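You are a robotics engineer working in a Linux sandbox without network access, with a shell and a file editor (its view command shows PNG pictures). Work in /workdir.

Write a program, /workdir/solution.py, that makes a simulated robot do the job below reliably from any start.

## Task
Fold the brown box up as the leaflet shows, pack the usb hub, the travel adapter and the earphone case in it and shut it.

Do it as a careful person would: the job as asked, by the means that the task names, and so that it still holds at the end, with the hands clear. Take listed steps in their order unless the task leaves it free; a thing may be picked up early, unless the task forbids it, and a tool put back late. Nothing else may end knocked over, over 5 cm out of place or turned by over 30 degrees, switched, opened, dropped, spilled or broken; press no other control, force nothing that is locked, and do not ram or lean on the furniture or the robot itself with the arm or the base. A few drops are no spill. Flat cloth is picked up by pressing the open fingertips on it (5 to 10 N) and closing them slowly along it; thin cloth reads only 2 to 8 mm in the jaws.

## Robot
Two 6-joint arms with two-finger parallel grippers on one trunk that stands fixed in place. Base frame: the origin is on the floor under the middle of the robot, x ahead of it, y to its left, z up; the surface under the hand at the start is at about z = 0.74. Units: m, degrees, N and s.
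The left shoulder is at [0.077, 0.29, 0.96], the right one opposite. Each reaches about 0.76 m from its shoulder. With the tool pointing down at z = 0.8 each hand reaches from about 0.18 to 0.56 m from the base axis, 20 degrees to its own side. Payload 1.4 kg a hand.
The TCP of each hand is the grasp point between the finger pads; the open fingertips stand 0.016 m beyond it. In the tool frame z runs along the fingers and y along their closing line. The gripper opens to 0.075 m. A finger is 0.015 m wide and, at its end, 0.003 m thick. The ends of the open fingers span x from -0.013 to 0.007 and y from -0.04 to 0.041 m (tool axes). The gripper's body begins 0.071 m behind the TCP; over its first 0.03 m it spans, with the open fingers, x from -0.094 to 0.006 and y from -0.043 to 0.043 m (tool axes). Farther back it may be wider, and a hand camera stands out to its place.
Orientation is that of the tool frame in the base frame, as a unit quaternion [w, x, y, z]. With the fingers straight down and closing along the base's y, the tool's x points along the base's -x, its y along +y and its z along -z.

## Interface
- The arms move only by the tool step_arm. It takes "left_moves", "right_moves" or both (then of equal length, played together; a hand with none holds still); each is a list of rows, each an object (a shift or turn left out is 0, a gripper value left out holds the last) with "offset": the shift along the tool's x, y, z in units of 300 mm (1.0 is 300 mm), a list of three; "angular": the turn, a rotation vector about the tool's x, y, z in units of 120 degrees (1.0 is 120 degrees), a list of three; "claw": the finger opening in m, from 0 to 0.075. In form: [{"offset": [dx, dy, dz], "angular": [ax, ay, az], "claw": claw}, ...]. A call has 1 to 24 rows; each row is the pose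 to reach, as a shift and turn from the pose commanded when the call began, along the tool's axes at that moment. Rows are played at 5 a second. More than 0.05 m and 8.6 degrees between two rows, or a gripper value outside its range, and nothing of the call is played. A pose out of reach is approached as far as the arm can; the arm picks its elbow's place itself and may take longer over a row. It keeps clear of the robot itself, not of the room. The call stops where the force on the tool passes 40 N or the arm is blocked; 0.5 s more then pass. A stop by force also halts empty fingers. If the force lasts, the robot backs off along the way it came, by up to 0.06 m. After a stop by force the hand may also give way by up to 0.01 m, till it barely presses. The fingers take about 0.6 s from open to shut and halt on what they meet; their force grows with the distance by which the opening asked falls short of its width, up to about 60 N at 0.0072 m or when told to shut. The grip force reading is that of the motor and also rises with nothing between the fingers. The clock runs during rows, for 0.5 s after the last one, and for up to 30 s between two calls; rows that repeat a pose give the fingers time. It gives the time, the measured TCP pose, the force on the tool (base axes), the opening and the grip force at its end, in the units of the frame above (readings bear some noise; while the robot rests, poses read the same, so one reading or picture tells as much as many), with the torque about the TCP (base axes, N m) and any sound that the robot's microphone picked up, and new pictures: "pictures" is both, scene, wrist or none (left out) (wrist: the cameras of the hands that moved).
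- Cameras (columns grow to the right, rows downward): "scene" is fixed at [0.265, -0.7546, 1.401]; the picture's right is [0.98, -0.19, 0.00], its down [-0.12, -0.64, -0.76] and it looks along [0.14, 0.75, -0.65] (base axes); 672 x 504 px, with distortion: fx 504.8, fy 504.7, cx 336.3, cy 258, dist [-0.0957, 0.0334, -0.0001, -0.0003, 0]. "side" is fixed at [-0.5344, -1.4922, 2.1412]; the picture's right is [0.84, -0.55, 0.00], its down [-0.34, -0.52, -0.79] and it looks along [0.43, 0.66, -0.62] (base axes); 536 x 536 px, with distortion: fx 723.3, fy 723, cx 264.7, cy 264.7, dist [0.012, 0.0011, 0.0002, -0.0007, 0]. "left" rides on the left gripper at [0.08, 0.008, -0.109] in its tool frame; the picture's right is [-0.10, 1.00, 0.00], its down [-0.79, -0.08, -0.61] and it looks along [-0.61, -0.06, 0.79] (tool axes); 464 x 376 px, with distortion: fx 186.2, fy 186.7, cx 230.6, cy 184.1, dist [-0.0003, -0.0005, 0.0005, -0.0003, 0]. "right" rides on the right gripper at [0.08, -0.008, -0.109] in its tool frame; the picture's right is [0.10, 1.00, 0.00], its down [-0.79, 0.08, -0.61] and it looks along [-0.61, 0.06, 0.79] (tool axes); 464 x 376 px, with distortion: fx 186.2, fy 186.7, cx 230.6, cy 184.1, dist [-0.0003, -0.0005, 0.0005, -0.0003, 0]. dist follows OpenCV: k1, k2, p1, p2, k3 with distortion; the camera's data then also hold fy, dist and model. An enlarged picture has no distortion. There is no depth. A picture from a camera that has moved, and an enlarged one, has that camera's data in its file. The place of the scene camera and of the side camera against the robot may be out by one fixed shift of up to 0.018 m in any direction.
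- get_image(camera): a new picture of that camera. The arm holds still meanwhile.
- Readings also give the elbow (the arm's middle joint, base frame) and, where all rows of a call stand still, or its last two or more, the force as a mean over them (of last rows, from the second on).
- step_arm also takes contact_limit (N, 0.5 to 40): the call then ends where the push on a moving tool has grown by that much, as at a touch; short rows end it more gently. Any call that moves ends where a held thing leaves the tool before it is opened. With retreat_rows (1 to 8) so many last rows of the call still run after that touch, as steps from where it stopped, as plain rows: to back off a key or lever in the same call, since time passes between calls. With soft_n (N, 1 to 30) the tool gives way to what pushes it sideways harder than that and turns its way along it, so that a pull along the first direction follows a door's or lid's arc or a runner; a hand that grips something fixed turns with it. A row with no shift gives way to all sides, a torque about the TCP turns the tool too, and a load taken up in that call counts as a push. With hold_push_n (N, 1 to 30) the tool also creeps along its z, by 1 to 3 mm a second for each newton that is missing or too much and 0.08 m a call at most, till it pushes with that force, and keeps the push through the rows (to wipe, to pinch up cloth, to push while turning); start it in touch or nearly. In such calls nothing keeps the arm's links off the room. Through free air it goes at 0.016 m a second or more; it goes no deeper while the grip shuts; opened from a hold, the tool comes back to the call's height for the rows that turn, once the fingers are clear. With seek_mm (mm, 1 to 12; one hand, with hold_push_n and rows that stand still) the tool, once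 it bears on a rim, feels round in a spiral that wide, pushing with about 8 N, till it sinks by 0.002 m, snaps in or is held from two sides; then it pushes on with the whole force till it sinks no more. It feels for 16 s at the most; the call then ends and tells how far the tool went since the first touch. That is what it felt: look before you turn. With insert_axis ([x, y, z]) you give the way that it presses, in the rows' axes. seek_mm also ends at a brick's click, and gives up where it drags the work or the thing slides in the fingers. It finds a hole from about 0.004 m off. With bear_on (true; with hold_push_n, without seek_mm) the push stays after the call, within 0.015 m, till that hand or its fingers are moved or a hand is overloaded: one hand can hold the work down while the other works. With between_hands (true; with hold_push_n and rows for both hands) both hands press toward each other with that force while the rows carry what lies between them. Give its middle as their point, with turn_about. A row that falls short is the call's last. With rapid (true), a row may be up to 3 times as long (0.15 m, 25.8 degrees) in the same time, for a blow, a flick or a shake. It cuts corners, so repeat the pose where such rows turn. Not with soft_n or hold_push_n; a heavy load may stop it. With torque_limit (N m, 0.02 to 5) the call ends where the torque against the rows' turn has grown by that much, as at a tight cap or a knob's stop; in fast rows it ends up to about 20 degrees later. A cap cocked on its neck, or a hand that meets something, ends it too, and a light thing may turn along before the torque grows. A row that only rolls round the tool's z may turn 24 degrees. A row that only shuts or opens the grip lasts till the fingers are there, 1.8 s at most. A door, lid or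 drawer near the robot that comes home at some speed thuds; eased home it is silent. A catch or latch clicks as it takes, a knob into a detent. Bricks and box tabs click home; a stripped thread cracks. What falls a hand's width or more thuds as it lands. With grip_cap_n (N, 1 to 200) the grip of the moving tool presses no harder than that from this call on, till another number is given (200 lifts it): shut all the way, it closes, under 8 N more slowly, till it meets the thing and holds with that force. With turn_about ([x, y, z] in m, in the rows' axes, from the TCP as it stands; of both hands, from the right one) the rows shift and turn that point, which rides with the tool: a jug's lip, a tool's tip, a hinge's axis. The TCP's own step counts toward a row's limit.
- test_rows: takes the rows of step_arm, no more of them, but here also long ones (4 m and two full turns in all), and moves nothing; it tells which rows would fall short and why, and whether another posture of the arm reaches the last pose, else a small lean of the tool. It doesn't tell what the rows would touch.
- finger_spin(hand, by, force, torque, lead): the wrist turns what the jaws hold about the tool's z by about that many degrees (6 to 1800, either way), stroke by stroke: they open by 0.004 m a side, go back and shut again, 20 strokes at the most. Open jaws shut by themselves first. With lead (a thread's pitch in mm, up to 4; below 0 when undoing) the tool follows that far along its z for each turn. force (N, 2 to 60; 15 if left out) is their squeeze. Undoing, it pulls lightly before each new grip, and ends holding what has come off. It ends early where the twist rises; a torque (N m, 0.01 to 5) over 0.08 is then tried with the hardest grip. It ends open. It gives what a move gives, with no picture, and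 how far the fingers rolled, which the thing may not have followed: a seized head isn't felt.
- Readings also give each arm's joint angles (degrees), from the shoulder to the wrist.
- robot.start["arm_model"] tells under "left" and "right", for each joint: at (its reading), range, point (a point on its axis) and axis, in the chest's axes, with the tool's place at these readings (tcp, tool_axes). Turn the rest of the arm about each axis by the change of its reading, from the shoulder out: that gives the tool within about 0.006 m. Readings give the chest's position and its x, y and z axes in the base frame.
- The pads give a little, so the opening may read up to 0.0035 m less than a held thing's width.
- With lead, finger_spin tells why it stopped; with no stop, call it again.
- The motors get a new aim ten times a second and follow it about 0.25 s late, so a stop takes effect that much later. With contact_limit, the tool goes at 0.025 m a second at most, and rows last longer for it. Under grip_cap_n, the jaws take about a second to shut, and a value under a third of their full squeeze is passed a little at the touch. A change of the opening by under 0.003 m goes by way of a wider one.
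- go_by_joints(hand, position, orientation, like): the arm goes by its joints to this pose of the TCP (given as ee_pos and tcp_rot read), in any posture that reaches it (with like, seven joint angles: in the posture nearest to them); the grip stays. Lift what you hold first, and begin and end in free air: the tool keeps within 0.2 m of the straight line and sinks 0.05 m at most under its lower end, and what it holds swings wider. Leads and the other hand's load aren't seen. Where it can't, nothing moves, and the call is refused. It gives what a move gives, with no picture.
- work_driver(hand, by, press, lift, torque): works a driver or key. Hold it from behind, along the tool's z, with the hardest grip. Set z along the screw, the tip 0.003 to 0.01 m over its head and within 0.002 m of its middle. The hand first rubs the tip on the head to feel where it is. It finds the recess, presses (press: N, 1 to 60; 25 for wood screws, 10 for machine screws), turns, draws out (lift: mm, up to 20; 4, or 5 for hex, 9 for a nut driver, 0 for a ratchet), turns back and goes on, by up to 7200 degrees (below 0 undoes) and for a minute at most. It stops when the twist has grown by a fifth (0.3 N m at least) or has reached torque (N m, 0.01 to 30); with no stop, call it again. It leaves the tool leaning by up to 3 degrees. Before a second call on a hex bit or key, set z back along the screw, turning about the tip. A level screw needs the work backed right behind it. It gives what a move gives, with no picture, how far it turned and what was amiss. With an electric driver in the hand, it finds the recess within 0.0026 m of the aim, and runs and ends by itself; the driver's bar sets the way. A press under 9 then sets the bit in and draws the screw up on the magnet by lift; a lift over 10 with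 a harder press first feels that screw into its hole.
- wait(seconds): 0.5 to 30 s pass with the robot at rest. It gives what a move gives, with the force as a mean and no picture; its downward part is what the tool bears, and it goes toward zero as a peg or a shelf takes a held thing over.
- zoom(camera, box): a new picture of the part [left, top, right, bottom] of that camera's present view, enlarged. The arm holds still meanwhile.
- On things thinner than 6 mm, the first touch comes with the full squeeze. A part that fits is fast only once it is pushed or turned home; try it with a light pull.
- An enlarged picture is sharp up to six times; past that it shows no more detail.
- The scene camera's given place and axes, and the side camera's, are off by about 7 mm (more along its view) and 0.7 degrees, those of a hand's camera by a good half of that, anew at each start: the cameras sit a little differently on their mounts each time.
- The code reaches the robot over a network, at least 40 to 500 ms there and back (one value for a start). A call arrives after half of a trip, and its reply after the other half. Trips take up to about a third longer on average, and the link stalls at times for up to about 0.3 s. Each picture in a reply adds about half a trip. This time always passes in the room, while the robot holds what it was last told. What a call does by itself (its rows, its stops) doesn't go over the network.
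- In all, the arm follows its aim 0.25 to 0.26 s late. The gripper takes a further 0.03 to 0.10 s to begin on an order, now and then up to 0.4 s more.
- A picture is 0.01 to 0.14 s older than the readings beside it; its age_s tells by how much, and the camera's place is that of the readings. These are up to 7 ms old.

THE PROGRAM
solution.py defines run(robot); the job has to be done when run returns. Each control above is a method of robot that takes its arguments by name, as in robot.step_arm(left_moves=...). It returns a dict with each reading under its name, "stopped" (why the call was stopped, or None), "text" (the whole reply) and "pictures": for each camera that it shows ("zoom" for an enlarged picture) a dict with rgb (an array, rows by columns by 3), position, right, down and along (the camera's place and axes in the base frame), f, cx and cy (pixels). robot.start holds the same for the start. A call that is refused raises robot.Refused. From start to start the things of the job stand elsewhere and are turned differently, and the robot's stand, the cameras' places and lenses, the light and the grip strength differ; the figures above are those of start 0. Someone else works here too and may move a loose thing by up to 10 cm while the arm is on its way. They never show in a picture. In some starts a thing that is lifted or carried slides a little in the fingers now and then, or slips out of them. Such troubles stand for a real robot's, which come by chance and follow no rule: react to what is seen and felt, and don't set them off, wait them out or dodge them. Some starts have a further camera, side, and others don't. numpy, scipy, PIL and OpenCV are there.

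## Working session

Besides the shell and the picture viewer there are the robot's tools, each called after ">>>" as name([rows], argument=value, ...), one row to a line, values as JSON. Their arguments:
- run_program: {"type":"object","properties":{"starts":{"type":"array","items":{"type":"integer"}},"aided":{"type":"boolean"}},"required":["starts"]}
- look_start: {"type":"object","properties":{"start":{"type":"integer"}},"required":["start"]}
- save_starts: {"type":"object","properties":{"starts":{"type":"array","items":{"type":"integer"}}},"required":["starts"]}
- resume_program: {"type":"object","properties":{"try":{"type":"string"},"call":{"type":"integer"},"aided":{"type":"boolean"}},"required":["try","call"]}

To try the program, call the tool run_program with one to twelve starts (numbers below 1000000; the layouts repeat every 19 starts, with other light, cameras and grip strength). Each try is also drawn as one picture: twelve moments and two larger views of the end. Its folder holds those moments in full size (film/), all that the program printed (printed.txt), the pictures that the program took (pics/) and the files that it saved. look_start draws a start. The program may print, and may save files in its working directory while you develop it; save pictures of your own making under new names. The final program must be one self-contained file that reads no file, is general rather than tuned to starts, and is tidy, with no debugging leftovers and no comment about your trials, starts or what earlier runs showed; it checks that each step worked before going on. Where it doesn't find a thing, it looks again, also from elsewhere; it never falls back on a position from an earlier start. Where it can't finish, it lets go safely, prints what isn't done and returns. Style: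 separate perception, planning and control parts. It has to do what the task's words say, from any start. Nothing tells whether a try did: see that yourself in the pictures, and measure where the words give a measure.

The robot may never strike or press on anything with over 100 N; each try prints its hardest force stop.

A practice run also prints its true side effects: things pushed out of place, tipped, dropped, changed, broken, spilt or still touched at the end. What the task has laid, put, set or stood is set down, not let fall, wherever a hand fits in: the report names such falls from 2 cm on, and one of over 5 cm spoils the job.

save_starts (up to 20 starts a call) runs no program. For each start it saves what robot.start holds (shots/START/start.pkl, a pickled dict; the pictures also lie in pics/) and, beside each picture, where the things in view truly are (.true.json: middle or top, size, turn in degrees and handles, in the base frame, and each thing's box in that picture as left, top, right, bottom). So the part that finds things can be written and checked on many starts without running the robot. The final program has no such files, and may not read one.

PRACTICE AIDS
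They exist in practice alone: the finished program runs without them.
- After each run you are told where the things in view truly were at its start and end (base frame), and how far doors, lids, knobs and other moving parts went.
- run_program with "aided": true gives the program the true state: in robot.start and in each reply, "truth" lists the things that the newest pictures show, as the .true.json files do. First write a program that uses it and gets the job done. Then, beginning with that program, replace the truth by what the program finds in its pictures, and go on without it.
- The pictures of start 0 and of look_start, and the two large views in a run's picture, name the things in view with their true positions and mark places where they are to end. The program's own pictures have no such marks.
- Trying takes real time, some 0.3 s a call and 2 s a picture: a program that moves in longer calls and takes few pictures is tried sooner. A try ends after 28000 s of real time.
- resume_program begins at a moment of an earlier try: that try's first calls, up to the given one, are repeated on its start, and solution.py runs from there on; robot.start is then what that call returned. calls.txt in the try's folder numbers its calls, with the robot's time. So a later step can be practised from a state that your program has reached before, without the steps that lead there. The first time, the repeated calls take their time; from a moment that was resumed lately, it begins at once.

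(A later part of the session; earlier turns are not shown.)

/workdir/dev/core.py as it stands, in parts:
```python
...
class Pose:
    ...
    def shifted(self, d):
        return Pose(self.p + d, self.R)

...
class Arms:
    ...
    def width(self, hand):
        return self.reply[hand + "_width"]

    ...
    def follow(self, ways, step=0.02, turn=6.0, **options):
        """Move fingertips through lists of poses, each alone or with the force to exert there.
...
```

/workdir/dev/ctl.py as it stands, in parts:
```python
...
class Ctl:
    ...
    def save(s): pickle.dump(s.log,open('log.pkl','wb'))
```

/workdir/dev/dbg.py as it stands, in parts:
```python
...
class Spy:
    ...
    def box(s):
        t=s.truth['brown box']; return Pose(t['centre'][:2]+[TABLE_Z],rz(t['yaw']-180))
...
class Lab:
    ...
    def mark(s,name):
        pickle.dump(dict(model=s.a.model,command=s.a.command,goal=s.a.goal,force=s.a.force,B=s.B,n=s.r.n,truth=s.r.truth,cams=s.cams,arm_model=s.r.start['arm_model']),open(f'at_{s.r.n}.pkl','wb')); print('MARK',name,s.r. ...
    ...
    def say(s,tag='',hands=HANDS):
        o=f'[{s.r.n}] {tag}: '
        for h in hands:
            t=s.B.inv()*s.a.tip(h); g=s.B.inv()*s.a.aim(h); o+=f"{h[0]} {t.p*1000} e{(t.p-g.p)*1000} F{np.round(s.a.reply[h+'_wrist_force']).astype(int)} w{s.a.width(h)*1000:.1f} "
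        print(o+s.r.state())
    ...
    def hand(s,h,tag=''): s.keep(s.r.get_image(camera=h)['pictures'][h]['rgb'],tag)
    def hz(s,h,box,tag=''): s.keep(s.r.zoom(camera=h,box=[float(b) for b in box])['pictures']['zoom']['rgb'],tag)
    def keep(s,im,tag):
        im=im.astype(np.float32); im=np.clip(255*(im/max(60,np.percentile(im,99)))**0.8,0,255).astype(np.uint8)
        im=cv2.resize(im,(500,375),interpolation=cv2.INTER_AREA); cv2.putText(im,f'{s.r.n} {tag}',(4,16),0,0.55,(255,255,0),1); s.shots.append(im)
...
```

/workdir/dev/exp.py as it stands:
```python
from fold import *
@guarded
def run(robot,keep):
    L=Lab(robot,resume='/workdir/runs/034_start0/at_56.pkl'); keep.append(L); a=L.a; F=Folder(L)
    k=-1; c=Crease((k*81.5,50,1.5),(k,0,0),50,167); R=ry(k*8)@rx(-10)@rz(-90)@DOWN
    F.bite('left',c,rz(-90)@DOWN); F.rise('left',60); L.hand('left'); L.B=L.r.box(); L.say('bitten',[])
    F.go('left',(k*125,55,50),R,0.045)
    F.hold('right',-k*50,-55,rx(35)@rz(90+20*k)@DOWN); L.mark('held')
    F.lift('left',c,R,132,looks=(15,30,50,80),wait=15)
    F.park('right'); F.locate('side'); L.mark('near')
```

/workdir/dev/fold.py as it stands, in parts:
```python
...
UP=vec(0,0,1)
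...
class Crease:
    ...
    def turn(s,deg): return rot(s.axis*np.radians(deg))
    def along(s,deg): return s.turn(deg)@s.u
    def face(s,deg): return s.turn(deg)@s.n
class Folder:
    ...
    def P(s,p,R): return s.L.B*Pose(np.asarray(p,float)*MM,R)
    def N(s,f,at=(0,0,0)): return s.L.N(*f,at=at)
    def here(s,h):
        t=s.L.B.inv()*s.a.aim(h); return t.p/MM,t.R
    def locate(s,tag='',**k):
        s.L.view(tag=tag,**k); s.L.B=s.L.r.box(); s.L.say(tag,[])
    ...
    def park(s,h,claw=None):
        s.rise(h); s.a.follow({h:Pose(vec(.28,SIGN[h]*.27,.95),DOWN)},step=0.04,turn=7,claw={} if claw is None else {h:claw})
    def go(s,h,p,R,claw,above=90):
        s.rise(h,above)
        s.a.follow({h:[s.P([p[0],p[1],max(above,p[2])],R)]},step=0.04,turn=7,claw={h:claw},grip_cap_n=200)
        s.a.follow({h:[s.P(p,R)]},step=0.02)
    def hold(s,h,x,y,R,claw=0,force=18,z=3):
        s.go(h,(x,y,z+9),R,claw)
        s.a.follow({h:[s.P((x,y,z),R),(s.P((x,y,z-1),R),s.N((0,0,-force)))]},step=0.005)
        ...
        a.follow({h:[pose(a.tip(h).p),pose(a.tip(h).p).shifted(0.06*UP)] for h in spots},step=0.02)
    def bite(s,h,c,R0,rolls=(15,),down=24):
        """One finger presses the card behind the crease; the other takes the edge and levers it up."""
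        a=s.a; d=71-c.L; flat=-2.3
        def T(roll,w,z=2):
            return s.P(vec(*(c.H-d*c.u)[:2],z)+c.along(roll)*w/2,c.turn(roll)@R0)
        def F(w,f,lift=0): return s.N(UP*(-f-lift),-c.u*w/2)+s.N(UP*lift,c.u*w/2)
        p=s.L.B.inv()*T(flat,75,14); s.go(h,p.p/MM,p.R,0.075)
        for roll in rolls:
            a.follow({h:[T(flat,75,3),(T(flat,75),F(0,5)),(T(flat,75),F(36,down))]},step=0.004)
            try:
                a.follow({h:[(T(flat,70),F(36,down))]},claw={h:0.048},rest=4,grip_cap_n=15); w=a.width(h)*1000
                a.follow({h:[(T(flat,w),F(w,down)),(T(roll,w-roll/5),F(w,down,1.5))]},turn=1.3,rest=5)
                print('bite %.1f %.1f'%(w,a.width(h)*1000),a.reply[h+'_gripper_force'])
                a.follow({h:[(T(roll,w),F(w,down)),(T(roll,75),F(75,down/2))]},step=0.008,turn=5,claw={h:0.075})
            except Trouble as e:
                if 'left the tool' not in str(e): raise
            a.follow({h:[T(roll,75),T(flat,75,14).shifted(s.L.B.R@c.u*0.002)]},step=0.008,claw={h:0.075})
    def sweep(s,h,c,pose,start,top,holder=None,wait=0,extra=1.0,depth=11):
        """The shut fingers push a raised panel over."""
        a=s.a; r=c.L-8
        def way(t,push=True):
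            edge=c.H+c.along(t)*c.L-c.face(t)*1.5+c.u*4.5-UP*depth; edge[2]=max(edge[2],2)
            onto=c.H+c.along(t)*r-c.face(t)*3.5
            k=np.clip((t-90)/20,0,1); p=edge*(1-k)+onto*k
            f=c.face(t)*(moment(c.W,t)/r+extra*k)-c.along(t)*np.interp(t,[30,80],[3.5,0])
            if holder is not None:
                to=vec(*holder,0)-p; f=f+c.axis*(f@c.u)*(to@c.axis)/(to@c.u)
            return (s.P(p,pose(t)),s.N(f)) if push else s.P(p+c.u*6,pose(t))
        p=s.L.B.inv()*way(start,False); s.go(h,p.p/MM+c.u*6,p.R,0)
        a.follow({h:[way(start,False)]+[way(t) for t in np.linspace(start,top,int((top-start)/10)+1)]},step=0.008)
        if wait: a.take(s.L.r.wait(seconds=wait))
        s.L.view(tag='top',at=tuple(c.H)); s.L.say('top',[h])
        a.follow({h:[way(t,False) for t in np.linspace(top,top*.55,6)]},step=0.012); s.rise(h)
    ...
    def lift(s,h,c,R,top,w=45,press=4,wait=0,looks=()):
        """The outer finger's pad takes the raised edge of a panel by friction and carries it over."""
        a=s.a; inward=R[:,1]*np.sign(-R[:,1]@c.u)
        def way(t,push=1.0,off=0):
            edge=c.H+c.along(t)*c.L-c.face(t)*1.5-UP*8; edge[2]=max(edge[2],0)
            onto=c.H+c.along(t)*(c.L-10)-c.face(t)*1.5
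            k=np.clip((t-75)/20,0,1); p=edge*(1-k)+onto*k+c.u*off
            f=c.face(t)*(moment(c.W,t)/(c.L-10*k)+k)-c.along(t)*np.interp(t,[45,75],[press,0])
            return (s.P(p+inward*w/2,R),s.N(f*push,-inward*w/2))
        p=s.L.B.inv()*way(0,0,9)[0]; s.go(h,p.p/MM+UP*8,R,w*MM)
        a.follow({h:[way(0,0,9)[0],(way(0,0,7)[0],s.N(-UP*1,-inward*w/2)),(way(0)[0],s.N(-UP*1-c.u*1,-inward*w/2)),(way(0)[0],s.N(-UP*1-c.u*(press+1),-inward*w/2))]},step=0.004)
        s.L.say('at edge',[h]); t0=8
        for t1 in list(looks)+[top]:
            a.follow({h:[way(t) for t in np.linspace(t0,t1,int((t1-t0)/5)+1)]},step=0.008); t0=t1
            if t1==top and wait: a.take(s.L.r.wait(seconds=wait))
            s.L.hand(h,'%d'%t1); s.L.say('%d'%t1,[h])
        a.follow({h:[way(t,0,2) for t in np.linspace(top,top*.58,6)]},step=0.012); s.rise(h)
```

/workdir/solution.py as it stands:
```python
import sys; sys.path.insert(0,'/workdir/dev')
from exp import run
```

>>> resume_program(try="034_start0", call=56, aided=true)

```text
start 0: the program ran to its end; ended at 214 s after 36 calls; force stops 0; side effects: none; picture: runs/042_start0/film.png
truly, at the start (base frame, m): brown box middle [0.357, -0.037, 0.741], turned 174.0 degrees; usb hub middle [0.577, 0.141, 0.749], turned -31.0 degrees; brown box inside top [0.357, -0.039, 0.743], turned 174.0 degrees; travel adapter middle [0.551, -0.027, 0.754], turned 99.0 degrees; earphone case middle [0.551, -0.166, 0.752], turned 84.0 degrees; brown box right front ear middle [0.262, 0.085, 0.741], turned to -0.0 degrees (shut 90.0, open 0.0); brown box back wall middle [0.346, -0.149, 0.741], turned to -0.0 degrees (shut 90.0, open 0.0); brown box inner wall middle [0.374, 0.131, 0.741], turned to -0.0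 degrees (shut 90.0, open 0.0); brown box wall top middle [0.371, 0.103, 0.741], turned to -0.0 degrees (shut 90.0, open 0.0); brown box right back ear middle [0.239, -0.138, 0.741], turned to 0.0 degrees (shut 90.0, open 0.0); brown box front wall middle [0.368, 0.074, 0.741], turned to -0.0 degrees (shut 90.0, open 0.0); brown box lid middle [0.335, -0.256, 0.741], turned to 0.0 degrees (shut 90.0, open 0.0); brown box right lid wing middle [0.238, -0.249, 0.741], turned to 0.0 degrees (shut 90.0, open 0.0); brown box right side middle [0.25, -0.027, 0.741], turned to -0.0 degrees (shut 90.0, open 0.0); brown box left back ear middle [0.452, -0.159, 0.741], turned to 0.0 degrees (shut 90.0, open 0.0); brown box left lid wing middle [0.431, -0.269, 0.741], turned to 0.0 degrees (shut 90.0, open 0.0)
truly, at the end (base frame, m): brown box middle [0.394, 0.049, 0.741], turned -180.0 degrees; usb hub middle [0.577, 0.141, 0.749], turned -31.0 degrees; brown box inside top [0.394, 0.047, 0.743], turned -180.0 degrees; travel adapter middle [0.551, -0.027, 0.754], turned 99.0 degrees; earphone case middle [0.551, -0.166, 0.752], turned 84.0 degrees; brown box right side middle [0.287, 0.048, 0.742], turned to 0.5 degrees (shut 90.0, open 0.0); brown box right front ear middle [0.287, 0.161, 0.742], turned to 0.1 degrees (shut 90.0, open 0.0); brown box front wall middle [0.394, 0.161, 0.742], turned to 0.0 degrees (shut 90.0, open 0.0); brown box wall top middle [0.394, 0.19, 0.742], turned to 0.4 degrees (shut 90.0, open 0.0); brown box inner wall middle [0.394, 0.218, 0.742], turned to -0.0 degrees (shut 90.0, open 0.0); brown box left side middle [0.48, 0.049, 0.767], turned to 80.0 degrees (shut 90.0, open 0.0); brown box left front ear middle [0.481, 0.162, 0.767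], turned to -1.2 degrees (shut 90.0, open 0.0); brown box right back ear middle [0.288, -0.063, 0.742], turned to 0.3 degrees (shut 90.0, open 0.0); brown box back wall middle [0.395, -0.063, 0.742], turned to 0.1 degrees (shut 90.0, open 0.0); brown box left back ear middle [0.481, -0.063, 0.767], turned to -1.2 degrees (shut 90.0, open 0.0); brown box right lid wing middle [0.298, -0.174, 0.742], turned to 0.3 degrees (shut 90.0, open 0.0)
truly, parts that move: brown box right front ear turns from 90 (shut) to 0 (open) degrees: -0 at the start, -0 to 0.1 on the way, 0.1 at the end; brown box back wall turns from 90 (shut) to 0 (open) degrees: -0 at the start, -0 to 0.2 on the way, 0.1 at the end; brown box inner wall turns from 90 (shut) to 0 (open) degrees: -0 at the start, -0 to -0 on the way, -0 at the end; brown box wall top turns from 90 (shut) to 0 (open) degrees: -0 at the start, -0 to 0.4 on the way, 0.4 at the end; brown box right back ear turns from 90 (shut) to 0 (open) degrees: 0 at the start, 0 to 0.3 on the way, 0.3 at the end; brown box front wall turns from 90 (shut) to 0 (open) degrees: -0 at the start, -0 to -0 on the way, 0 at the end; brown box lid turns from 90 (shut) to 0 (open) degrees: 0 at the start, -0.2 to 0 on the way, -0.2 at the end; brown box right lid wing turns from 90 (shut) to 0 (open) degrees: 0 at the start, 0 to 0.3 on the way, 0.3 at the end
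bite 68.5 48.5 0.2
[66] bitten: box [0.394, 0.048, 0.741] 0 tilt 0 Ls=80 Lfe=-1 Lbe=-1
MARK held 72
[76] at edge: l [-108.8   50.4    3.5] e[0.4 0.4 0.4] F[-6  2  0] w44.7 box [0.394, 0.048, 0.741] 0 tilt 0 Ls=80 Lbe=-1
[78] 15: l [-90.7  39.4  17.2] e[ 17.2 -10.6   9. ] F[ 0 -1 -1] w44.5 box [0.394, 0.048, 0.741] 0 tilt 0 Rs=0 Ls=80 Lbe=-1
[80] 30: l [-80.5  35.4  27.9] e[ 22.8 -14.6   7.6] F[ 0  1 -2] w44.5 box [0.394, 0.048, 0.741] 0 tilt 0 Rs=0 Ls=80 Lbe=-1
[82] 50: l [-71.7  40.3  40.1] e[20.8 -9.7  6.2] F[-1  0 -1] w44.5 box [0.394, 0.048, 0.741] 0 tilt 0 Rs=0 Ls=80 Lbe=-1
[84] 80: l [-48.5  43.4  52.9] e[20.5 -6.6  7.7] F[-2  1  1] w44.5 box [0.394, 0.048, 0.741] 0 tilt 0 Rs=0 Ls=80 Lfe=-1 Lbe=-1
[87] 132: l [-3.1 44.6 39.7] e[30.5 -5.4  4.3] F[-2  1  1] w44.5 box [0.394, 0.049, 0.741] 0 tilt 0 Rs=0 Ls=80 Lfe=-1 Lbe=-1
[92] side: box [0.394, 0.049, 0.741] 0 tilt 0 Rs=0 Ls=80 Lfe=-1 Lbe=-1
MARK near 92
```

```bash
cd /workdir/runs; for d in 01[0-9]_* 02[0-9]_* 03[0-3]_*; do echo "== $d $(wc -l < $d/printed.txt) $(wc -l < $d/solution.py)"; grep -v MSG $d/printed.txt | sed -E 's/box \[[^]]*\] -?[0-9]+ tilt [0-9]+//; s/ +/ /g' | cut -c1-110 | awk 'NR%3==1' | head -5; done | head -130
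```

```text
== 010_start0 29 2
[3] : l [99.3 69.9 71.2] e[-0.7 -0.1 1.2] F[-4 2 0] w0.0 r [-52.6 -73.1 58.8] e[-2.6 -3.1 -1.2] F[0 0 2] w0.0 
[ 34.6 86.5 9.1 80.7 78.9 -61.6] [ 35.1 80.5 18.7 75.2 79.9 -61. ] [35.0, 80.3, 0.0, 19.2, 74.9, 79.8, -60.9]
left_tcp_rot: [0.067, 0.742, 0.662, -0.075]
left_width: 0.0
left_elbow: [0.2891, 0.1389, 1.0042]
== 011_start0 21 2
[3] : l [-136.9 61.4 84. ] e[ 5.1 11.4 14. ] F[0 0 1] w0.0 r [ 22.2 -72.6 69.4] e[-7.8 -7.6 9.4] F[-1 1 1] w0.
[12] : l [-120.4 65.5 31.6] e[21.6 15.5 34.6] F[0 1 0] w0.0 r [ 21. -71.6 2.3] e[-9. -6.6 14.3] F[ 0 -2 4] w0.
[16] : l [-99.4 63.9 51.1] e[26.5 13.9 39.2] F[ 1 -2 -2] w0.0 r [ 21. -71.4 2.1] e[-9. -6.4 14.1] F[ 0 -2 8] w
[22] : l [-65.5 79.8 62.1] e[19.5 29.8 34.1] F[-2 2 0] w0.0 r [ 21. -71.3 2.1] e[-9. -6.3 14.1] F[ 1 -2 8] w0.
[28] : l [-45.7 85.5 61.9] e[19.3 35.5 33.9] F[-2 2 0] w0.0 r [ 20.7 -70.9 2. ] e[-9.3 -5.9 14. ] F[ 0 -2 9] w
== 012_start0 20 2
1.0
[10] : l [-105.3 49.9 19.2] e[-0.6 -0.1 0.3] F[ 0 0 -2] w75.0 r [ 29.4 -65.5 15.8] e[-0.6 -0.5 0.8] F[ 3 1 -1]
[14] push: l [-94. 51.7 2.1] e[-5.3 1.7 -0.8] F[-2 2 1] w75.0 
[20] -105: l [-68.2 49.4 33.2] e[-0.4 -0.6 1.3] F[-1 2 0] w75.0 
[26] wait: l [-98.5 51.5 29.8] e[-0.8 1.5 -2.2] F[ 1 -2 0] w75.0 
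== 013_start0 12 2
[14] down: l [-106.7 51. 2.9] e[-2. 1. 2.] F[1 0 6] w75.0 
[20] push: l [-92. 55.6 0.4] e[-17.3 5.6 -1.5] F[-4 2 1] w75.0 
[26] 10: l [-84.1 50.7 11.2] e[-9.4 0.7 -2.7] F[-1 0 -1] w75.0 Rs=1
[32] 26: l [-80.8 47.3 26. ] e[-6.1 -2.7 -3.9] F[ 0 -1 -1] w75.0 Rs=1
== 014_start0 19 2
[3] : l [-94.6 65.6 123.9] e[10.1 45.6 50. ] F[0 0 1] w75.0 r [ 9.5 -57.5 121.7] e[-35.5 -37.5 61.7] F[0 0 1] 
MARK down 7
[13] 10: l [-98.3 77.5 114.8] e[-37.6 57.5 100.9] F[0 1 1] w75.0 r [-19.2 -65.9 102.4] e[-64.2 -45.9 137.4] F[
MARK end 18
== 015_start0 4 2
0.23734641075134277 {'stopped': None, 'text': 'left hand would fall short: row 5, 6, 7, 8, 9 (row 5: joint 4 a
0.33228039741516113 {'stopped': None, 'text': "left hand would fall short: row 2, 3, 4 (row 2: the arm would m
== 016_start0 3 2
body 116.57377672195435
== 017_start0 0 2
== 018_start0 22 2
[[-0. 1. -0.1]
[3] : l [104.6 67.5 99.1] e[-0.3 0.1 1.6] F[-4 1 0] w75.0 r [-21.9 -42.6 88.8] e[-1.9 -2.6 -1.2] F[0 0 1] w0.0
MARK down 7
 try: f(robot,box)
 a.follow({'left':F(105,20,-4)},step=0.006,touching=('left',)); say('push')
== 019_start0 17 2
[[-0. 1. -0.1]
[3] : l [105.9 67.4 98.9] e[ 1.1 -0. 1.4] F[-4 1 0] w75.0 r [-57.5 -42.5 87.1] e[-2.5 -2.5 -2.9] F[0 0 2] w0.0
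 File "/workdir/dev/exp.py", line 13, in run
 File "/workdir/dev/core.py", line 282, in follow
 File "/workdir/dev/core.py", line 264, in play
== 020_start0 36 2
[ 0.4 1.1 0.6 -1.5 -1.3 -1.1] [-0.01, -0.24, 0.08, 0.14, 0.0, 0.01] [-0.6 -0.7 1.3]
[ 0.2 4.1 1. -4.5 -1.1 -0.6] [-0.65, -5.13, -1.05, 0.39, -0.02, 0.11] [-4.1 -7.1 22. ]
[ 0.6 4. -0.3 -3.1 0.9 0.3] [-0.66, -4.56, -0.95, 0.2, 0.02, 0.01] [-3.3 -6.5 18.3]
[-0.3 -1.5 -1.1 1.4 -0.8 -0.7] [0.05, 0.48, 0.32, 0.06, 0.01, 0.04] [-0.1 0.3 -1.7]
[-0.2 1.2 -0.2 -1.2 0.2 0.7] [0.46, -0.19, 0.34, 0.22, -0.34, 0.06] [-1.5 0.3 1.5]
== 021_start0 10 2
[3] : l [105.9 67.4 98.9] e[ 1.1 -0. 1.4] F[-4 1 0] w75.0 r [-57.5 -42.5 87.1] e[-2.5 -2.5 -2.9] F[0 0 2] w0.0
MARK down 7
[13] up: l [60.3 23.8 12.9] e[-32.9 6.4 -5.1] F[ 1 -1 0] w75.0 r [-62.7 4.9 0.3] e[-7.7 -5.1 -1.7] F[-1 0 24] 
MARK end 18
== 022_start0 10 2
[9] slide: l [98.8 17.7 6. ] e[ 8. 0.3 -0.6] F[ 6 -1 1] w75.0 
[15] up: l [91.8 18. 7.3] e[-1.1 0.6 -1. ] F[ 7 -1 -1] w75.0 
[21] up: l [53.6 21.1 14.4] e[-38.2 3.7 -2.5] F[ 4 -2 2] w75.0 
MARK end 26
== 023_start0 5 2
10 slide [132.4 40.8 -0.8] [ 7. -0. 1.] 0.0 0
16 up [129.3 41.8 4.7] [ 3. 1. -3.] 6.7 0
== 024_start0 26 2
18 up [129.6 41.7 4.7] [10. -2. -2.] 6.1 0 [0.357, -0.037, 0.741]
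24 off [131.8 38.6 19.5] [-3. 2. 0.] -0.0 0 [0.357, -0.037, 0.741]
28 off [135.8 40.2 19.1] [-4. 1. 0.] -0.0 0 [0.357, -0.037, 0.741]
34 80 [77.9 41. 18.7] [ 2. -2. -1.] -0.0 0 [0.357, -0.037, 0.741]
 File "/workdir/dev/dbg.py", line 66, in run
== 025_start0 8 2
18 off [142.8 39.3 11.8] [-4. 2. 0.] 0.3 0 [0.357, -0.037, 0.741]
24 slide [130.6 37.8 -1.1] [ 6. -1. 0.] 0.3 0 [0.357, -0.037, 0.741]
30 off [139.8 36. 19.3] [-4. 2. 1.] -0.0 0 [0.357, -0.037, 0.741]
== 026_start0 8 2
8 4 4 25 [132.7 -0.8] [130.9 -0.2] [96. 1.7] 0.1 [-0. 0. -1.]
8 a pose is out of the left arm's reach (0, 0.014354011070243667, [ 34.9 69.6 42. 72.6 76.2 -62.3])
28 a pose is out of the left arm's reach (0, 0.10201077136595056, [ 28.3 76.6 42. 85.1 59.4 -74.5])
== 027_start0 22 2
[7] above: r [ 99.2 -20.8 6.1] e[-1.3 -0.8 -2.4] F[2 2 0] w75.0 
[10] down: r [ 99.4 -19. -1.6] e[-1. 1.1 -2.1] F[-1 0 16] w74.8 
6.7
[18] roll 14: r [ 88.4 -20.7 4.4] e[-0.6 -0.7 -4. ] F[1 1 9] w22.1 
45.6
== 028_start0 12 2
grip side 0.0 w 70.3 g 15.0 in [ 63.5 -18.5 -2.3] out [133.8 -18.6 -4.7] [-0.2, -1.2, 25.6]
roll 11 side 18.8 w 68.3 g 10.9 in [ 64.7 -19.8 -0.1] out [131.7 -19.9 13.5] [2.2, 1.7, 20.3]
grip side 6.6 w 70.6 g 20.0 in [ 61.5 -22.5 -4.3] out [132.1 -23.4 -6.8] [0.3, 2.5, 30.3]
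[37] again: r [ 99.8 -25.7 11.2] e[ 1.8 -5.2 -2.4] F[0 1 0] w75.0 Ls=7
== 029_start0 22 2
grip 69 side 0.3 w 70.6 g 16.1 in [ 64.1 -18.6 -1.1] out [134.6 -18.8 -3.2] [4.3, 0.5, 20.2] [0.359, -0.038, 0
MARK back 15
back side 14.4 w 69.3 g 0.0 in [ 70. -19.4 -2.3] out [139.3 -19.3 -3.3] [-0.9, 0.1, 22.7] [0.359, -0.037, 0.74
top 52 61 side 45.2 w 57.3 g 0.0 in [ 70.1 -19.4 -0.9] out [121.7 -19.4 24. ] [3.7, 1.2, 17.4] [0.359, -0.038,
close side 26.3 w 46.8 g 11.9 in [ 81.2 -16.7 -0.5] out [127.7 -16.3 4.6] [4.7, -0.7, 16.0] [0.356, -0.037, 0.
== 030_start0 17 2
MARK hold 32
MARK x 37
MARK x 41
MARK x 46
MARK x 51
== 031_start0 10 2
[59] top 130: r [ 50.4 -47.7 34.4] e[-6.7 -7.6 -1.6] F[5 0 4] w0.0 Ls=136 Lfe=-3 Lbe=-3
[65] held: r [ 48.7 -47.4 35.1] e[-8.5 -7.4 -0.8] F[4 0 2] w0.0 Ls=137 Lfe=-4 Lbe=-4
[71] back: r [112.2 -39.2 41.5] e[ 0.8 -0.9 1.7] F[-3 -1 1] w0.0 Ls=84 Lfe=-9 Lbe=-9
[78] later: r [111.3 -39.2 40. ] e[-4.1 -0.8 1.9] F[-2 0 1] w0.0 Ls=51 Lfe=-5 Lbe=-5
== 032_start0 20 2
drag [21.4 86.5 0. ] 6.000000000000005 [-0.2, -0.9, 10.0]
drag [2.6 1.1 0. ] -0.051786796406512306 [-3.5, -6.0, 9.6]
d.py", line 78, in side
 File "/workdir/dev/fold.py", line 54, in bite
 File "/workdir/dev/core.py", line 305, in follow
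== 033_start0 10 2
[184.8 827.5 862.4]
left 0.1 24 0.075 least x 0.253 fit gap 16
right -0.18 14 0.075 least x 0.242 fit gap 5
left 0.17 0 0 least x 0.202 fit gap 5
```

```bash
cd /workdir/dev; cat > exp.py <<'E'
from fold import *
def trial(F,h,c,R0,d,cap,rolls,down=24,share=0.5,name=''):
    s=F; a=s.a; L=s.L; wo=min(75,c.L+d+6); flat=-np.degrees(3/wo)
    def T(roll,w,z=2): return s.P(vec(*(c.H-d*c.u)[:2],z)+c.along(roll)*w/2,c.turn(roll)@R0)
    def W(w,f,lift=0): return s.N(UP*(-f-lift),-c.u*w/2)+s.N(UP*lift,c.u*w/2)
    p=s.L.B.inv()*T(flat,wo,12); s.go(h,p.p/MM,p.R,wo*MM,above=12); o=f'Y{c.H[1]:.0f} d{d} cap{cap} down{down}: '
    a.follow({h:[T(flat,wo,3),(T(flat,wo),W(0,5)),(T(flat,wo),W(wo*(1-2*share*0.5),down))]},step=0.004)
    try:
        a.follow({h:[(T(flat,wo-5),W(wo/2,down))]},claw={h:(c.L-12)*MM},rest=4,grip_cap_n=cap); w=a.width(h)*1000
        t=L.B.inv()*a.tip(h); o+='w%.1f g%.0f X%.1f z%.1f tilt%.1f | '%(w,a.reply[h+'_gripper_force'],t.p[0]*1000,t.p[2]*1000,np.degrees(np.arcsin(t.R[:,2]@c.u)))
        for roll in rolls:
            a.follow({h:[(T(roll,w-roll/12),W(w,down,1.5))]},turn=1.3,rest=3); L.hand(h,str(roll)); t=L.B.inv()*a.tip(h)
            o+='r%.0f th%.1f w%.1f g%.0f | '%(np.degrees(np.arcsin(t.R[:,2]@c.u)),L.r.truth['brown box '+name]['now'],a.width(h)*1000,a.reply[h+'_gripper_force'])
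        a.follow({h:[(T(roll,wo),W(wo,down/2))]},step=0.008,turn=5,claw={h:wo*MM})
    except Trouble as e: o+='LEFT'
    a.follow({h:[T(rolls[-1],wo),T(flat,wo,14).shifted(s.L.B.R@c.u*0.002)]},step=0.008,claw={h:wo*MM})
    L.B=L.r.box(); print(o)
@guarded
def run(robot,keep):
    L=Lab(robot,resume='/workdir/runs/034_start0/at_56.pkl'); keep.append(L); a=L.a; F=Folder(L)
    k=-1; R=rz(-90)@DOWN
    F.go('left',(-100,50,60),R,0.075)
    for y,d,cap in ((50,20,15),(60,5,15),(50,5,15),(30,5,15),(50,20,8),(50,5,8),(40,20,15),(20,5,8)):
        trial(F,'left',Crease((k*81.5,y,1.5),(k,0,0),50,167),R,d,cap,(3,) if d>10 else (4,),name='right side')
    trial(F,'left',Crease((k*81.5,40,1.5),(k,0,0),50,167),R,5,15,(8,16,24,32),name='right side')
    L.hand('left'); L.say('end',[])
E
```

```text
(no output)
```

>>> resume_program(try="034_start0", call=56, aided=true)

```text
start 0: the program ran to its end; ended at 286 s after 82 calls; force stops 0; side effects: none; picture: runs/043_start0/film.png
truly, at the start (base frame, m): brown box middle [0.357, -0.037, 0.741], turned 174.0 degrees; usb hub middle [0.577, 0.141, 0.749], turned -31.0 degrees; brown box inside top [0.357, -0.039, 0.743], turned 174.0 degrees; travel adapter middle [0.551, -0.027, 0.754], turned 99.0 degrees; earphone case middle [0.551, -0.166, 0.752], turned 84.0 degrees; brown box right front ear middle [0.262, 0.085, 0.741], turned to -0.0 degrees (shut 90.0, open 0.0); brown box back wall middle [0.346, -0.149, 0.741], turned to -0.0 degrees (shut 90.0, open 0.0); brown box inner wall middle [0.374, 0.131, 0.741], turned to -0.0 degrees (shut 90.0, open 0.0); brown box wall top middle [0.371, 0.103, 0.741], turned to -0.0 degrees (shut 90.0, open 0.0); brown box right back ear middle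 [0.239, -0.138, 0.741], turned to 0.0 degrees (shut 90.0, open 0.0); brown box front wall middle [0.368, 0.074, 0.741], turned to -0.0 degrees (shut 90.0, open 0.0); brown box lid middle [0.335, -0.256, 0.741], turned to 0.0 degrees (shut 90.0, open 0.0); brown box right lid wing middle [0.238, -0.249, 0.741], turned to 0.0 degrees (shut 90.0, open 0.0); brown box right side middle [0.25, -0.027, 0.741], turned to -0.0 degrees (shut 90.0, open 0.0); brown box left back ear middle [0.452, -0.159, 0.741], turned to 0.0 degrees (shut 90.0, open 0.0); brown box left lid wing middle [0.431, -0.269, 0.741], turned to 0.0 degrees (shut 90.0, open 0.0)
truly, at the end (base frame, m): brown box middle [0.381, 0.047, 0.741], turned -179.0 degrees; usb hub middle [0.577, 0.141, 0.749], turned -31.0 degrees; brown box inside top [0.381, 0.045, 0.743], turned -179.0 degrees; travel adapter middle [0.551, -0.027, 0.754], turned 99.0 degrees; earphone case middle [0.551, -0.166, 0.752], turned 84.0 degrees; brown box right side middle [0.274, 0.046, 0.744], turned to 6.6 degrees (shut 90.0, open 0.0); brown box right front ear middle [0.273, 0.158, 0.744], turned to 0.1 degrees (shut 90.0, open 0.0); brown box front wall middle [0.38, 0.159, 0.742], turned to 0.1 degrees (shut 90.0, open 0.0); brown box wall top middle [0.38, 0.188, 0.742], turned to 0.3 degrees (shut 90.0, open 0.0); brown box right back ear middle [0.276, -0.066, 0.745], turned to 0.4 degrees (shut 90.0, open 0.0); brown box inner wall middle [0.38, 0.217, 0.742], turned to -0.0 degrees (shut 90.0, open 0.0); brown box back wall middle [0.382, -0.065, 0.742], turned to 0.1 degrees (shut 90.0, open 0.0); brown box left side middle [0.467, 0.048, 0.767], turned to 79.7 degrees (shut 90.0, open 0.0); brown box left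 front ear middle [0.467, 0.16, 0.767], turned to -1.1 degrees (shut 90.0, open 0.0); brown box left back ear middle [0.469, -0.064, 0.766], turned to -1.1 degrees (shut 90.0, open 0.0); brown box right lid wing middle [0.287, -0.177, 0.742], turned to 0.2 degrees (shut 90.0, open 0.0)
truly, parts that move: brown box right front ear turns from 90 (shut) to 0 (open) degrees: -0 at the start, -0 to 0.1 on the way, 0.1 at the end; brown box back wall turns from 90 (shut) to 0 (open) degrees: -0 at the start, -0 to 0.1 on the way, 0.1 at the end; brown box inner wall turns from 90 (shut) to 0 (open) degrees: -0 at the start, -0 to -0 on the way, -0 at the end; brown box wall top turns from 90 (shut) to 0 (open) degrees: -0 at the start, -0 to 0.4 on the way, 0.3 at the end; brown box right back ear turns from 90 (shut) to 0 (open) degrees: 0 at the start, 0 to 0.5 on the way, 0.4 at the end; brown box front wall turns from 90 (shut) to 0 (open) degrees: -0 at the start, -0 to 0.2 on the way, 0.1 at the end; brown box lid turns from 90 (shut) to 0 (open) degrees: 0 at the start, 0 to 0 on the way, 0 at the end; brown box right lid wing turns from 90 (shut) to 0 (open) degrees: 0 at the start, 0 to 0.3 on the way, 0.2 at the end
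Y50 d20 cap15 down24: w67.6 g16 X-98.9 z-1.2 tilt-1.6 | r4 th7.8 w67.2 g14 | 
Y60 d5 cap15 down24: w52.5 g12 X-107.9 z-1.1 tilt-1.9 | r5 th8.0 w52.3 g11 | 
Y50 d5 cap15 down24: w53.6 g14 X-107.0 z-1.3 tilt-1.8 | r5 th7.9 w53.3 g12 | 
Y30 d5 cap15 down24: w52.1 g16 X-107.7 z-1.3 tilt-1.7 | r5 th8.2 w51.7 g15 | 
Y50 d20 cap8 down24: w67.6 g6 X-99.9 z-1.4 tilt-1.3 | r4 th8.5 w67.4 g5 | 
Y50 d5 cap8 down24: w53.6 g7 X-106.3 z-1.3 tilt-2.1 | r5 th8.0 w53.3 g5 | 
Y40 d20 cap15 down24: w68.7 g16 X-99.7 z-1.3 tilt-1.1 | r4 th8.1 w68.5 g15 | 
Y20 d5 cap8 down24: w52.3 g6 X-106.6 z-1.4 tilt-1.9 | r5 th8.0 w52.1 g5 | 
Y40 d5 cap15 down24: w51.7 g16 X-108.2 z-1.5 tilt-2.0 | r9 th12.5 w51.2 g14 | r17 th21.2 w50.8 g12 | r26 th6.1 w42.2 g0 | r33 th6.1 w37.0 g0 | 
[138] end: box [0.381, 0.047, 0.741] 1 tilt 0 Rs=7 Ls=80 Lfe=-1 Lbe=-1
```

```bash
cd /workdir/dev; python3 - <<'E'
s=open('fold.py').read()
i=s.index("    def bite("); j=s.index("    def sweep(")
s=s[:i]+'''    def bite(s,h,c,R0,roll=16,down=24,d=8):
        """One finger presses the card behind the crease; the other takes the edge and levers it up."""
        a=s.a; wide=c.L+d+7; flat=-np.degrees(3/wide)
        def T(roll,w,z=2):
            return s.P(vec(*(c.H-d*c.u)[:2],z)+c.along(roll)*w/2,c.turn(roll)@R0)
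        def F(w,f,lift=0): return s.N(UP*(-f-lift),-c.u*w/2)+s.N(UP*lift,c.u*w/2)
        p=s.L.B.inv()*T(flat,wide,14); s.go(h,p.p/MM,p.R,wide*MM,above=s.here(h)[0][2] if s.here(h)[0][2]<30 else 90)
        a.follow({h:[T(flat,wide,3),(T(flat,wide),F(0,5)),(T(flat,wide),F(wide/2,down))]},step=0.004)
        held=False
        try:
            a.follow({h:[(T(flat,wide-8),F(wide/2,down))]},claw={h:(c.L-14)*MM},rest=4,grip_cap_n=12); w=a.width(h)*1000
            a.follow({h:[(T(flat,w),F(w/2,down)),(T(roll,w-roll/12),F(w,down,1.5))]},turn=1.0,rest=8)
            held=a.width(h)>(c.L-8)*MM and a.reply[h+'_gripper_force']>4
            print('bite %.1f %.1f'%(w,a.width(h)*1000),a.reply[h+'_gripper_force'],held)
            a.follow({h:[(T(roll,w),F(w,down)),(T(roll,wide),F(wide,down/2))]},step=0.008,turn=5,claw={h:wide*MM})
        except Trouble as e:
            if 'left the tool' not in str(e): raise
        a.follow({h:[T(roll,wide),T(flat,wide,18).shifted(s.L.B.R@c.u*0.002)]},step=0.008,claw={h:wide*MM})
        return held
'''+s[j:]
open('fold.py','w').write(s)
E
cat > exp.py <<'E'
from fold import *
@guarded
def run(robot,keep):
    L=Lab(robot,resume='/workdir/runs/034_start0/at_56.pkl'); keep.append(L); a=L.a; F=Folder(L)
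    k=-1; c=Crease((k*81.5,50,1.5),(k,0,0),50,167); R=ry(k*8)@rx(-10)@rz(-90)@DOWN
    for i in range(4):
        ok=F.bite('left',c,rz(-90)@DOWN); L.hand('left'); L.B=L.r.box(); L.say('bitten',[])
        if ok: break
    F.go('left',(k*125,55,50),R,0.045)
    F.hold('right',-k*50,-55,rx(35)@rz(90+20*k)@DOWN); L.mark('held')
    F.lift('left',c,R,132,looks=(15,30,50,80),wait=15)
    F.park('right'); F.locate('side'); L.mark('near')
E
```

```text
(no output)
```

>>> resume_program(try="034_start0", call=56, aided=true)

```text
start 0: the program ran to its end; ended at 235 s after 45 calls; force stops 0; side effects: none; picture: runs/044_start0/film.png
truly, at the start (base frame, m): brown box middle [0.357, -0.037, 0.741], turned 174.0 degrees; usb hub middle [0.577, 0.141, 0.749], turned -31.0 degrees; brown box inside top [0.357, -0.039, 0.743], turned 174.0 degrees; travel adapter middle [0.551, -0.027, 0.754], turned 99.0 degrees; earphone case middle [0.551, -0.166, 0.752], turned 84.0 degrees; brown box right front ear middle [0.262, 0.085, 0.741], turned to -0.0 degrees (shut 90.0, open 0.0); brown box back wall middle [0.346, -0.149, 0.741], turned to -0.0 degrees (shut 90.0, open 0.0); brown box inner wall middle [0.374, 0.131, 0.741], turned to -0.0 degrees (shut 90.0, open 0.0); brown box wall top middle [0.371, 0.103, 0.741], turned to -0.0 degrees (shut 90.0, open 0.0); brown box right back ear middle [0.239, -0.138, 0.741], turned to 0.0 degrees (shut 90.0, open 0.0); brown box front wall middle [0.368, 0.074, 0.741], turned to -0.0 degrees (shut 90.0, open 0.0); brown box lid middle [0.335, -0.256, 0.741], turned to 0.0 degrees (shut 90.0, open 0.0); brown box right lid wing middle [0.238, -0.249, 0.741], turned to 0.0 degrees (shut 90.0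, open 0.0); brown box right side middle [0.25, -0.027, 0.741], turned to -0.0 degrees (shut 90.0, open 0.0); brown box left back ear middle [0.452, -0.159, 0.741], turned to 0.0 degrees (shut 90.0, open 0.0); brown box left lid wing middle [0.431, -0.269, 0.741], turned to 0.0 degrees (shut 90.0, open 0.0)
truly, at the end (base frame, m): brown box middle [0.393, 0.049, 0.741], turned 179.0 degrees; usb hub middle [0.577, 0.141, 0.749], turned -31.0 degrees; brown box inside top [0.393, 0.048, 0.743], turned 179.0 degrees; travel adapter middle [0.551, -0.027, 0.754], turned 99.0 degrees; earphone case middle [0.551, -0.166, 0.752], turned 84.0 degrees; brown box right side middle [0.286, 0.051, 0.745], turned to 7.1 degrees (shut 90.0, open 0.0); brown box right front ear middle [0.288, 0.163, 0.745], turned to 0.3 degrees (shut 90.0, open 0.0); brown box front wall middle [0.395, 0.162, 0.742], turned to 0.2 degrees (shut 90.0, open 0.0); brown box wall top middle [0.395, 0.191, 0.742], turned to 0.4 degrees (shut 90.0, open 0.0); brown box inner wall middle [0.395, 0.219, 0.742], turned to -0.0 degrees (shut 90.0, open 0.0); brown box left side middle [0.479, 0.048, 0.767], turned to 79.9 degrees (shut 90.0, open 0.0); brown box right back ear middle [0.285, -0.061, 0.745], turned to 0.3 degrees (shut 90.0, open 0.0); brown box left front ear middle [0.481, 0.161, 0.767], turned to -1.1 degrees (shut 90.0, open 0.0); brown box back wall middle [0.392, -0.063, 0.742], turned to 0.2 degrees (shut 90.0, open 0.0); brown box left back ear middle [0.478, -0.063, 0.766], turned to -1.2 degrees (shut 90.0, open 0.0); brown box right lid wing middle [0.294, -0.172, 0.742], turned to 0.2 degrees (shut 90.0, open 0.0)
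truly, parts that move: brown box right front ear turns from 90 (shut) to 0 (open) degrees: -0 at the start, -0 to 0.4 on the way, 0.3 at the end; brown box back wall turns from 90 (shut) to 0 (open) degrees: -0 at the start, -0 to 0.3 on the way, 0.2 at the end; brown box inner wall turns from 90 (shut) to 0 (open) degrees: -0 at the start, -0 to -0 on the way, -0 at the end; brown box wall top turns from 90 (shut) to 0 (open) degrees: -0 at the start, -0 to 0.4 on the way, 0.4 at the end; brown box right back ear turns from 90 (shut) to 0 (open) degrees: 0 at the start, 0 to 0.3 on the way, 0.3 at the end; brown box front wall turns from 90 (shut) to 0 (open) degrees: -0 at the start, -0 to 0.3 on the way, 0.2 at the end; brown box lid turns from 90 (shut) to 0 (open) degrees: 0 at the start, -0.2 to 0 on the way, -0.2 at the end; brown box right lid wing turns from 90 (shut) to 0 (open) degrees: 0 at the start, 0 to 0.2 on the way, 0.2 at the end
bite 54.0 35.5 0.0 False
[66] bitten: box [0.392, 0.048, 0.741] 0 tilt 0 Ls=80 Lfe=-1 Lbe=-1
bite 55.2 54.2 10.6 True
[75] bitten: box [0.391, 0.048, 0.741] 0 tilt 0 Rs=6 Ls=80 Lfe=-1 Lbe=-1
MARK held 81
[85] at edge: l [-108.1   51.7    3.5] e[1.1 1.7 0.4] F[-5  1  1] w45.6 box [0.391, 0.048, 0.741] 0 tilt 0 Rs=6 Ls=80 Lbe=-1
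[87] 15: l [-108.1   52.     5.4] e[-0.2  2.  -2.7] F[-4  0 -2] w45.6 box [0.391, 0.048, 0.741] 0 tilt 0 Rs=9 Ls=80 Lbe=-1
[89] 30: l [-105.6   53.4   14.9] e[-2.3  3.4 -5.4] F[-3  1 -4] w45.6 box [0.392, 0.049, 0.741] 0 tilt 0 Rs=17 Ls=80 Lbe=-1
[91] 50: l [-72.5  38.3  39.8] e[ 20.  -11.7   5.8] F[-1 -1 -2] w45.1 box [0.393, 0.049, 0.741] -1 tilt 0 Rs=7 Ls=80 Lbe=-1
[93] 80: l [-46.4  40.9  53. ] e[22.5 -9.1  7.9] F[-2  2  0] w45.1 box [0.393, 0.049, 0.741] -1 tilt 0 Rs=7 Ls=80 Lfe=-1 Lbe=-1
[96] 132: l [-5.5 45.7 38.7] e[28.1 -4.3  3.4] F[-2  1  1] w45.1 box [0.393, 0.049, 0.741] -1 tilt 0 Rs=7 Ls=80 Lfe=-1 Lbe=-1
[101] side: box [0.393, 0.049, 0.741] -1 tilt 0 Rs=7 Ls=80 Lfe=-1 Lbe=-1
MARK near 101
```

```bash
cd /workdir; ls runs/044_start0/pics | head -20; python3 - <<'E'
from PIL import Image
import glob
fs=sorted(glob.glob('/workdir/runs/044_start0/pics/*left*.png'))[:4]
ims=[Image.open(f).crop((130,110,330,300)).resize((500,475),Image.BICUBIC) for f in fs]
o=Image.new('RGB',(500*len(ims),475))
for i,m in enumerate(ims): o.paste(m.point(lambda v:min(255,int(255*(v/200)**0.7))),(500*i,0))
o.save('/workdir/pics/a.png')
E
```

```text
088_left.json
088_left.png
099_left.json
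099_left.png
113_left.json
113_left.png
116_left.json
116_left.png
118_left.json
118_left.png
120_left.json
120_left.png
124_left.json
124_left.png
129_zoom.json
129_zoom.png
```

View /workdir/pics/a.png

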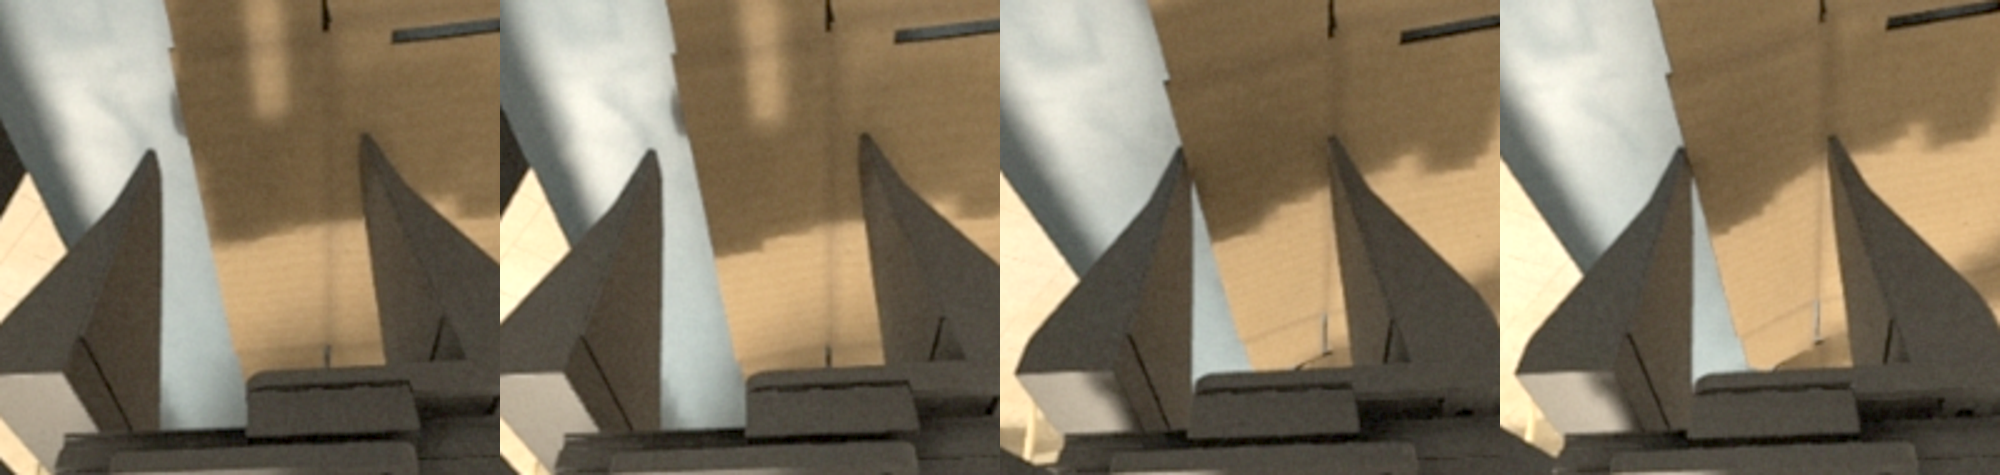

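```bash
cd /workdir/dev; python3 - <<'E'
s=open('exp.py').read()
E
cat > exp.py <<'E'
from fold import *
def trial(F,h,c,R0,d,cap,rolls,down=24,share=0.5,name=''):
    s=F; a=s.a; L=s.L; wo=min(75,c.L+d+6); flat=-np.degrees(3/wo)
    def T(roll,w,z=2): return s.P(vec(*(c.H-d*c.u)[:2],z)+c.along(roll)*w/2,c.turn(roll)@R0)
    def W(w,f,lift=0): return s.N(UP*(-f-lift),-c.u*w/2)+s.N(UP*lift,c.u*w/2)
    p=s.L.B.inv()*T(flat,wo,22); s.go(h,p.p/MM,p.R,wo*MM,above=12); o=f'Y{c.H[1]:.0f} d{d} cap{cap} down{down}: '
    a.follow({h:[T(flat,wo,3),(T(flat,wo),W(0,5)),(T(flat,wo),W(wo*(1-2*share*0.5),down))]},step=0.004)
    try:
        a.follow({h:[(T(flat,wo-5),W(wo/2,down))]},claw={h:(c.L-12)*MM},rest=4,grip_cap_n=cap); w=a.width(h)*1000
        t=L.B.inv()*a.tip(h); o+='w%.1f g%.0f X%.1f z%.1f tilt%.1f | '%(w,a.reply[h+'_gripper_force'],t.p[0]*1000,t.p[2]*1000,np.degrees(np.arcsin(t.R[:,2]@c.u)))
        for roll in rolls:
            a.follow({h:[(T(roll,w-roll/12),W(w,down,1.5))]},turn=1.3,rest=3); L.hz(h,[130,110,330,260],str(roll)); t=L.B.inv()*a.tip(h)
            o+='r%.0f th%.1f w%.1f g%.0f | '%(np.degrees(np.arcsin(t.R[:,2]@c.u)),L.r.truth['brown box '+name]['now'],a.width(h)*1000,a.reply[h+'_gripper_force'])
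        a.follow({h:[(T(roll,wo),W(wo,down/2))]},step=0.008,turn=5,claw={h:wo*MM})
    except Trouble as e: o+='LEFT'
    a.follow({h:[T(rolls[-1],wo),T(rolls[-1]/3,wo,8),T(flat,wo,30).shifted(s.L.B.R@c.u*0.002)]},step=0.008,claw={h:wo*MM})
    L.hand(h); L.B=L.r.box(); print(o); L.say('',[])
@guarded
def run(robot,keep):
    L=Lab(robot,resume='/workdir/runs/044_start0/at_101.pkl'); keep.append(L); a=L.a; F=Folder(L)
    k=-1; R=rz(-90)@DOWN
    F.go('left',(-100,50,60),R,0.075)
    trial(F,'left',Crease((k*81.5,40,1.5),(k,0,0),50,167),R,8,15,(10,20,28,36,44),name='right side')
    L.mark('b2')
    c=Crease((k*81.5,50,1.5),(k,0,0),50,167); R=ry(k*8)@rx(-10)@rz(-90)@DOWN
    F.go('left',(k*125,55,50),R,0.045)
    F.hold('right',-k*50,-55,rx(35)@rz(90+20*k)@DOWN,force=22); L.mark('held')
    F.lift('left',c,R,132,press=7,looks=(30,50,80),wait=15)
    F.park('right'); F.locate('side'); L.mark('near')
E
python3 - <<'E'
s=open('/workdir/dev/fold.py').read()
s=s.replace("edge=c.H+c.along(t)*c.L-c.face(t)*1.5-UP*8;","edge=c.H+c.along(t)*c.L-c.face(t)*1.5-UP*13;").replace("t0=8","t0=14").replace("s.L.hand(h,'%d'%t1)","s.L.hz(h,[130,110,330,260],'%d'%t1)")
open('/workdir/dev/fold.py','w').write(s)
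E
```

```text
(no output)
```

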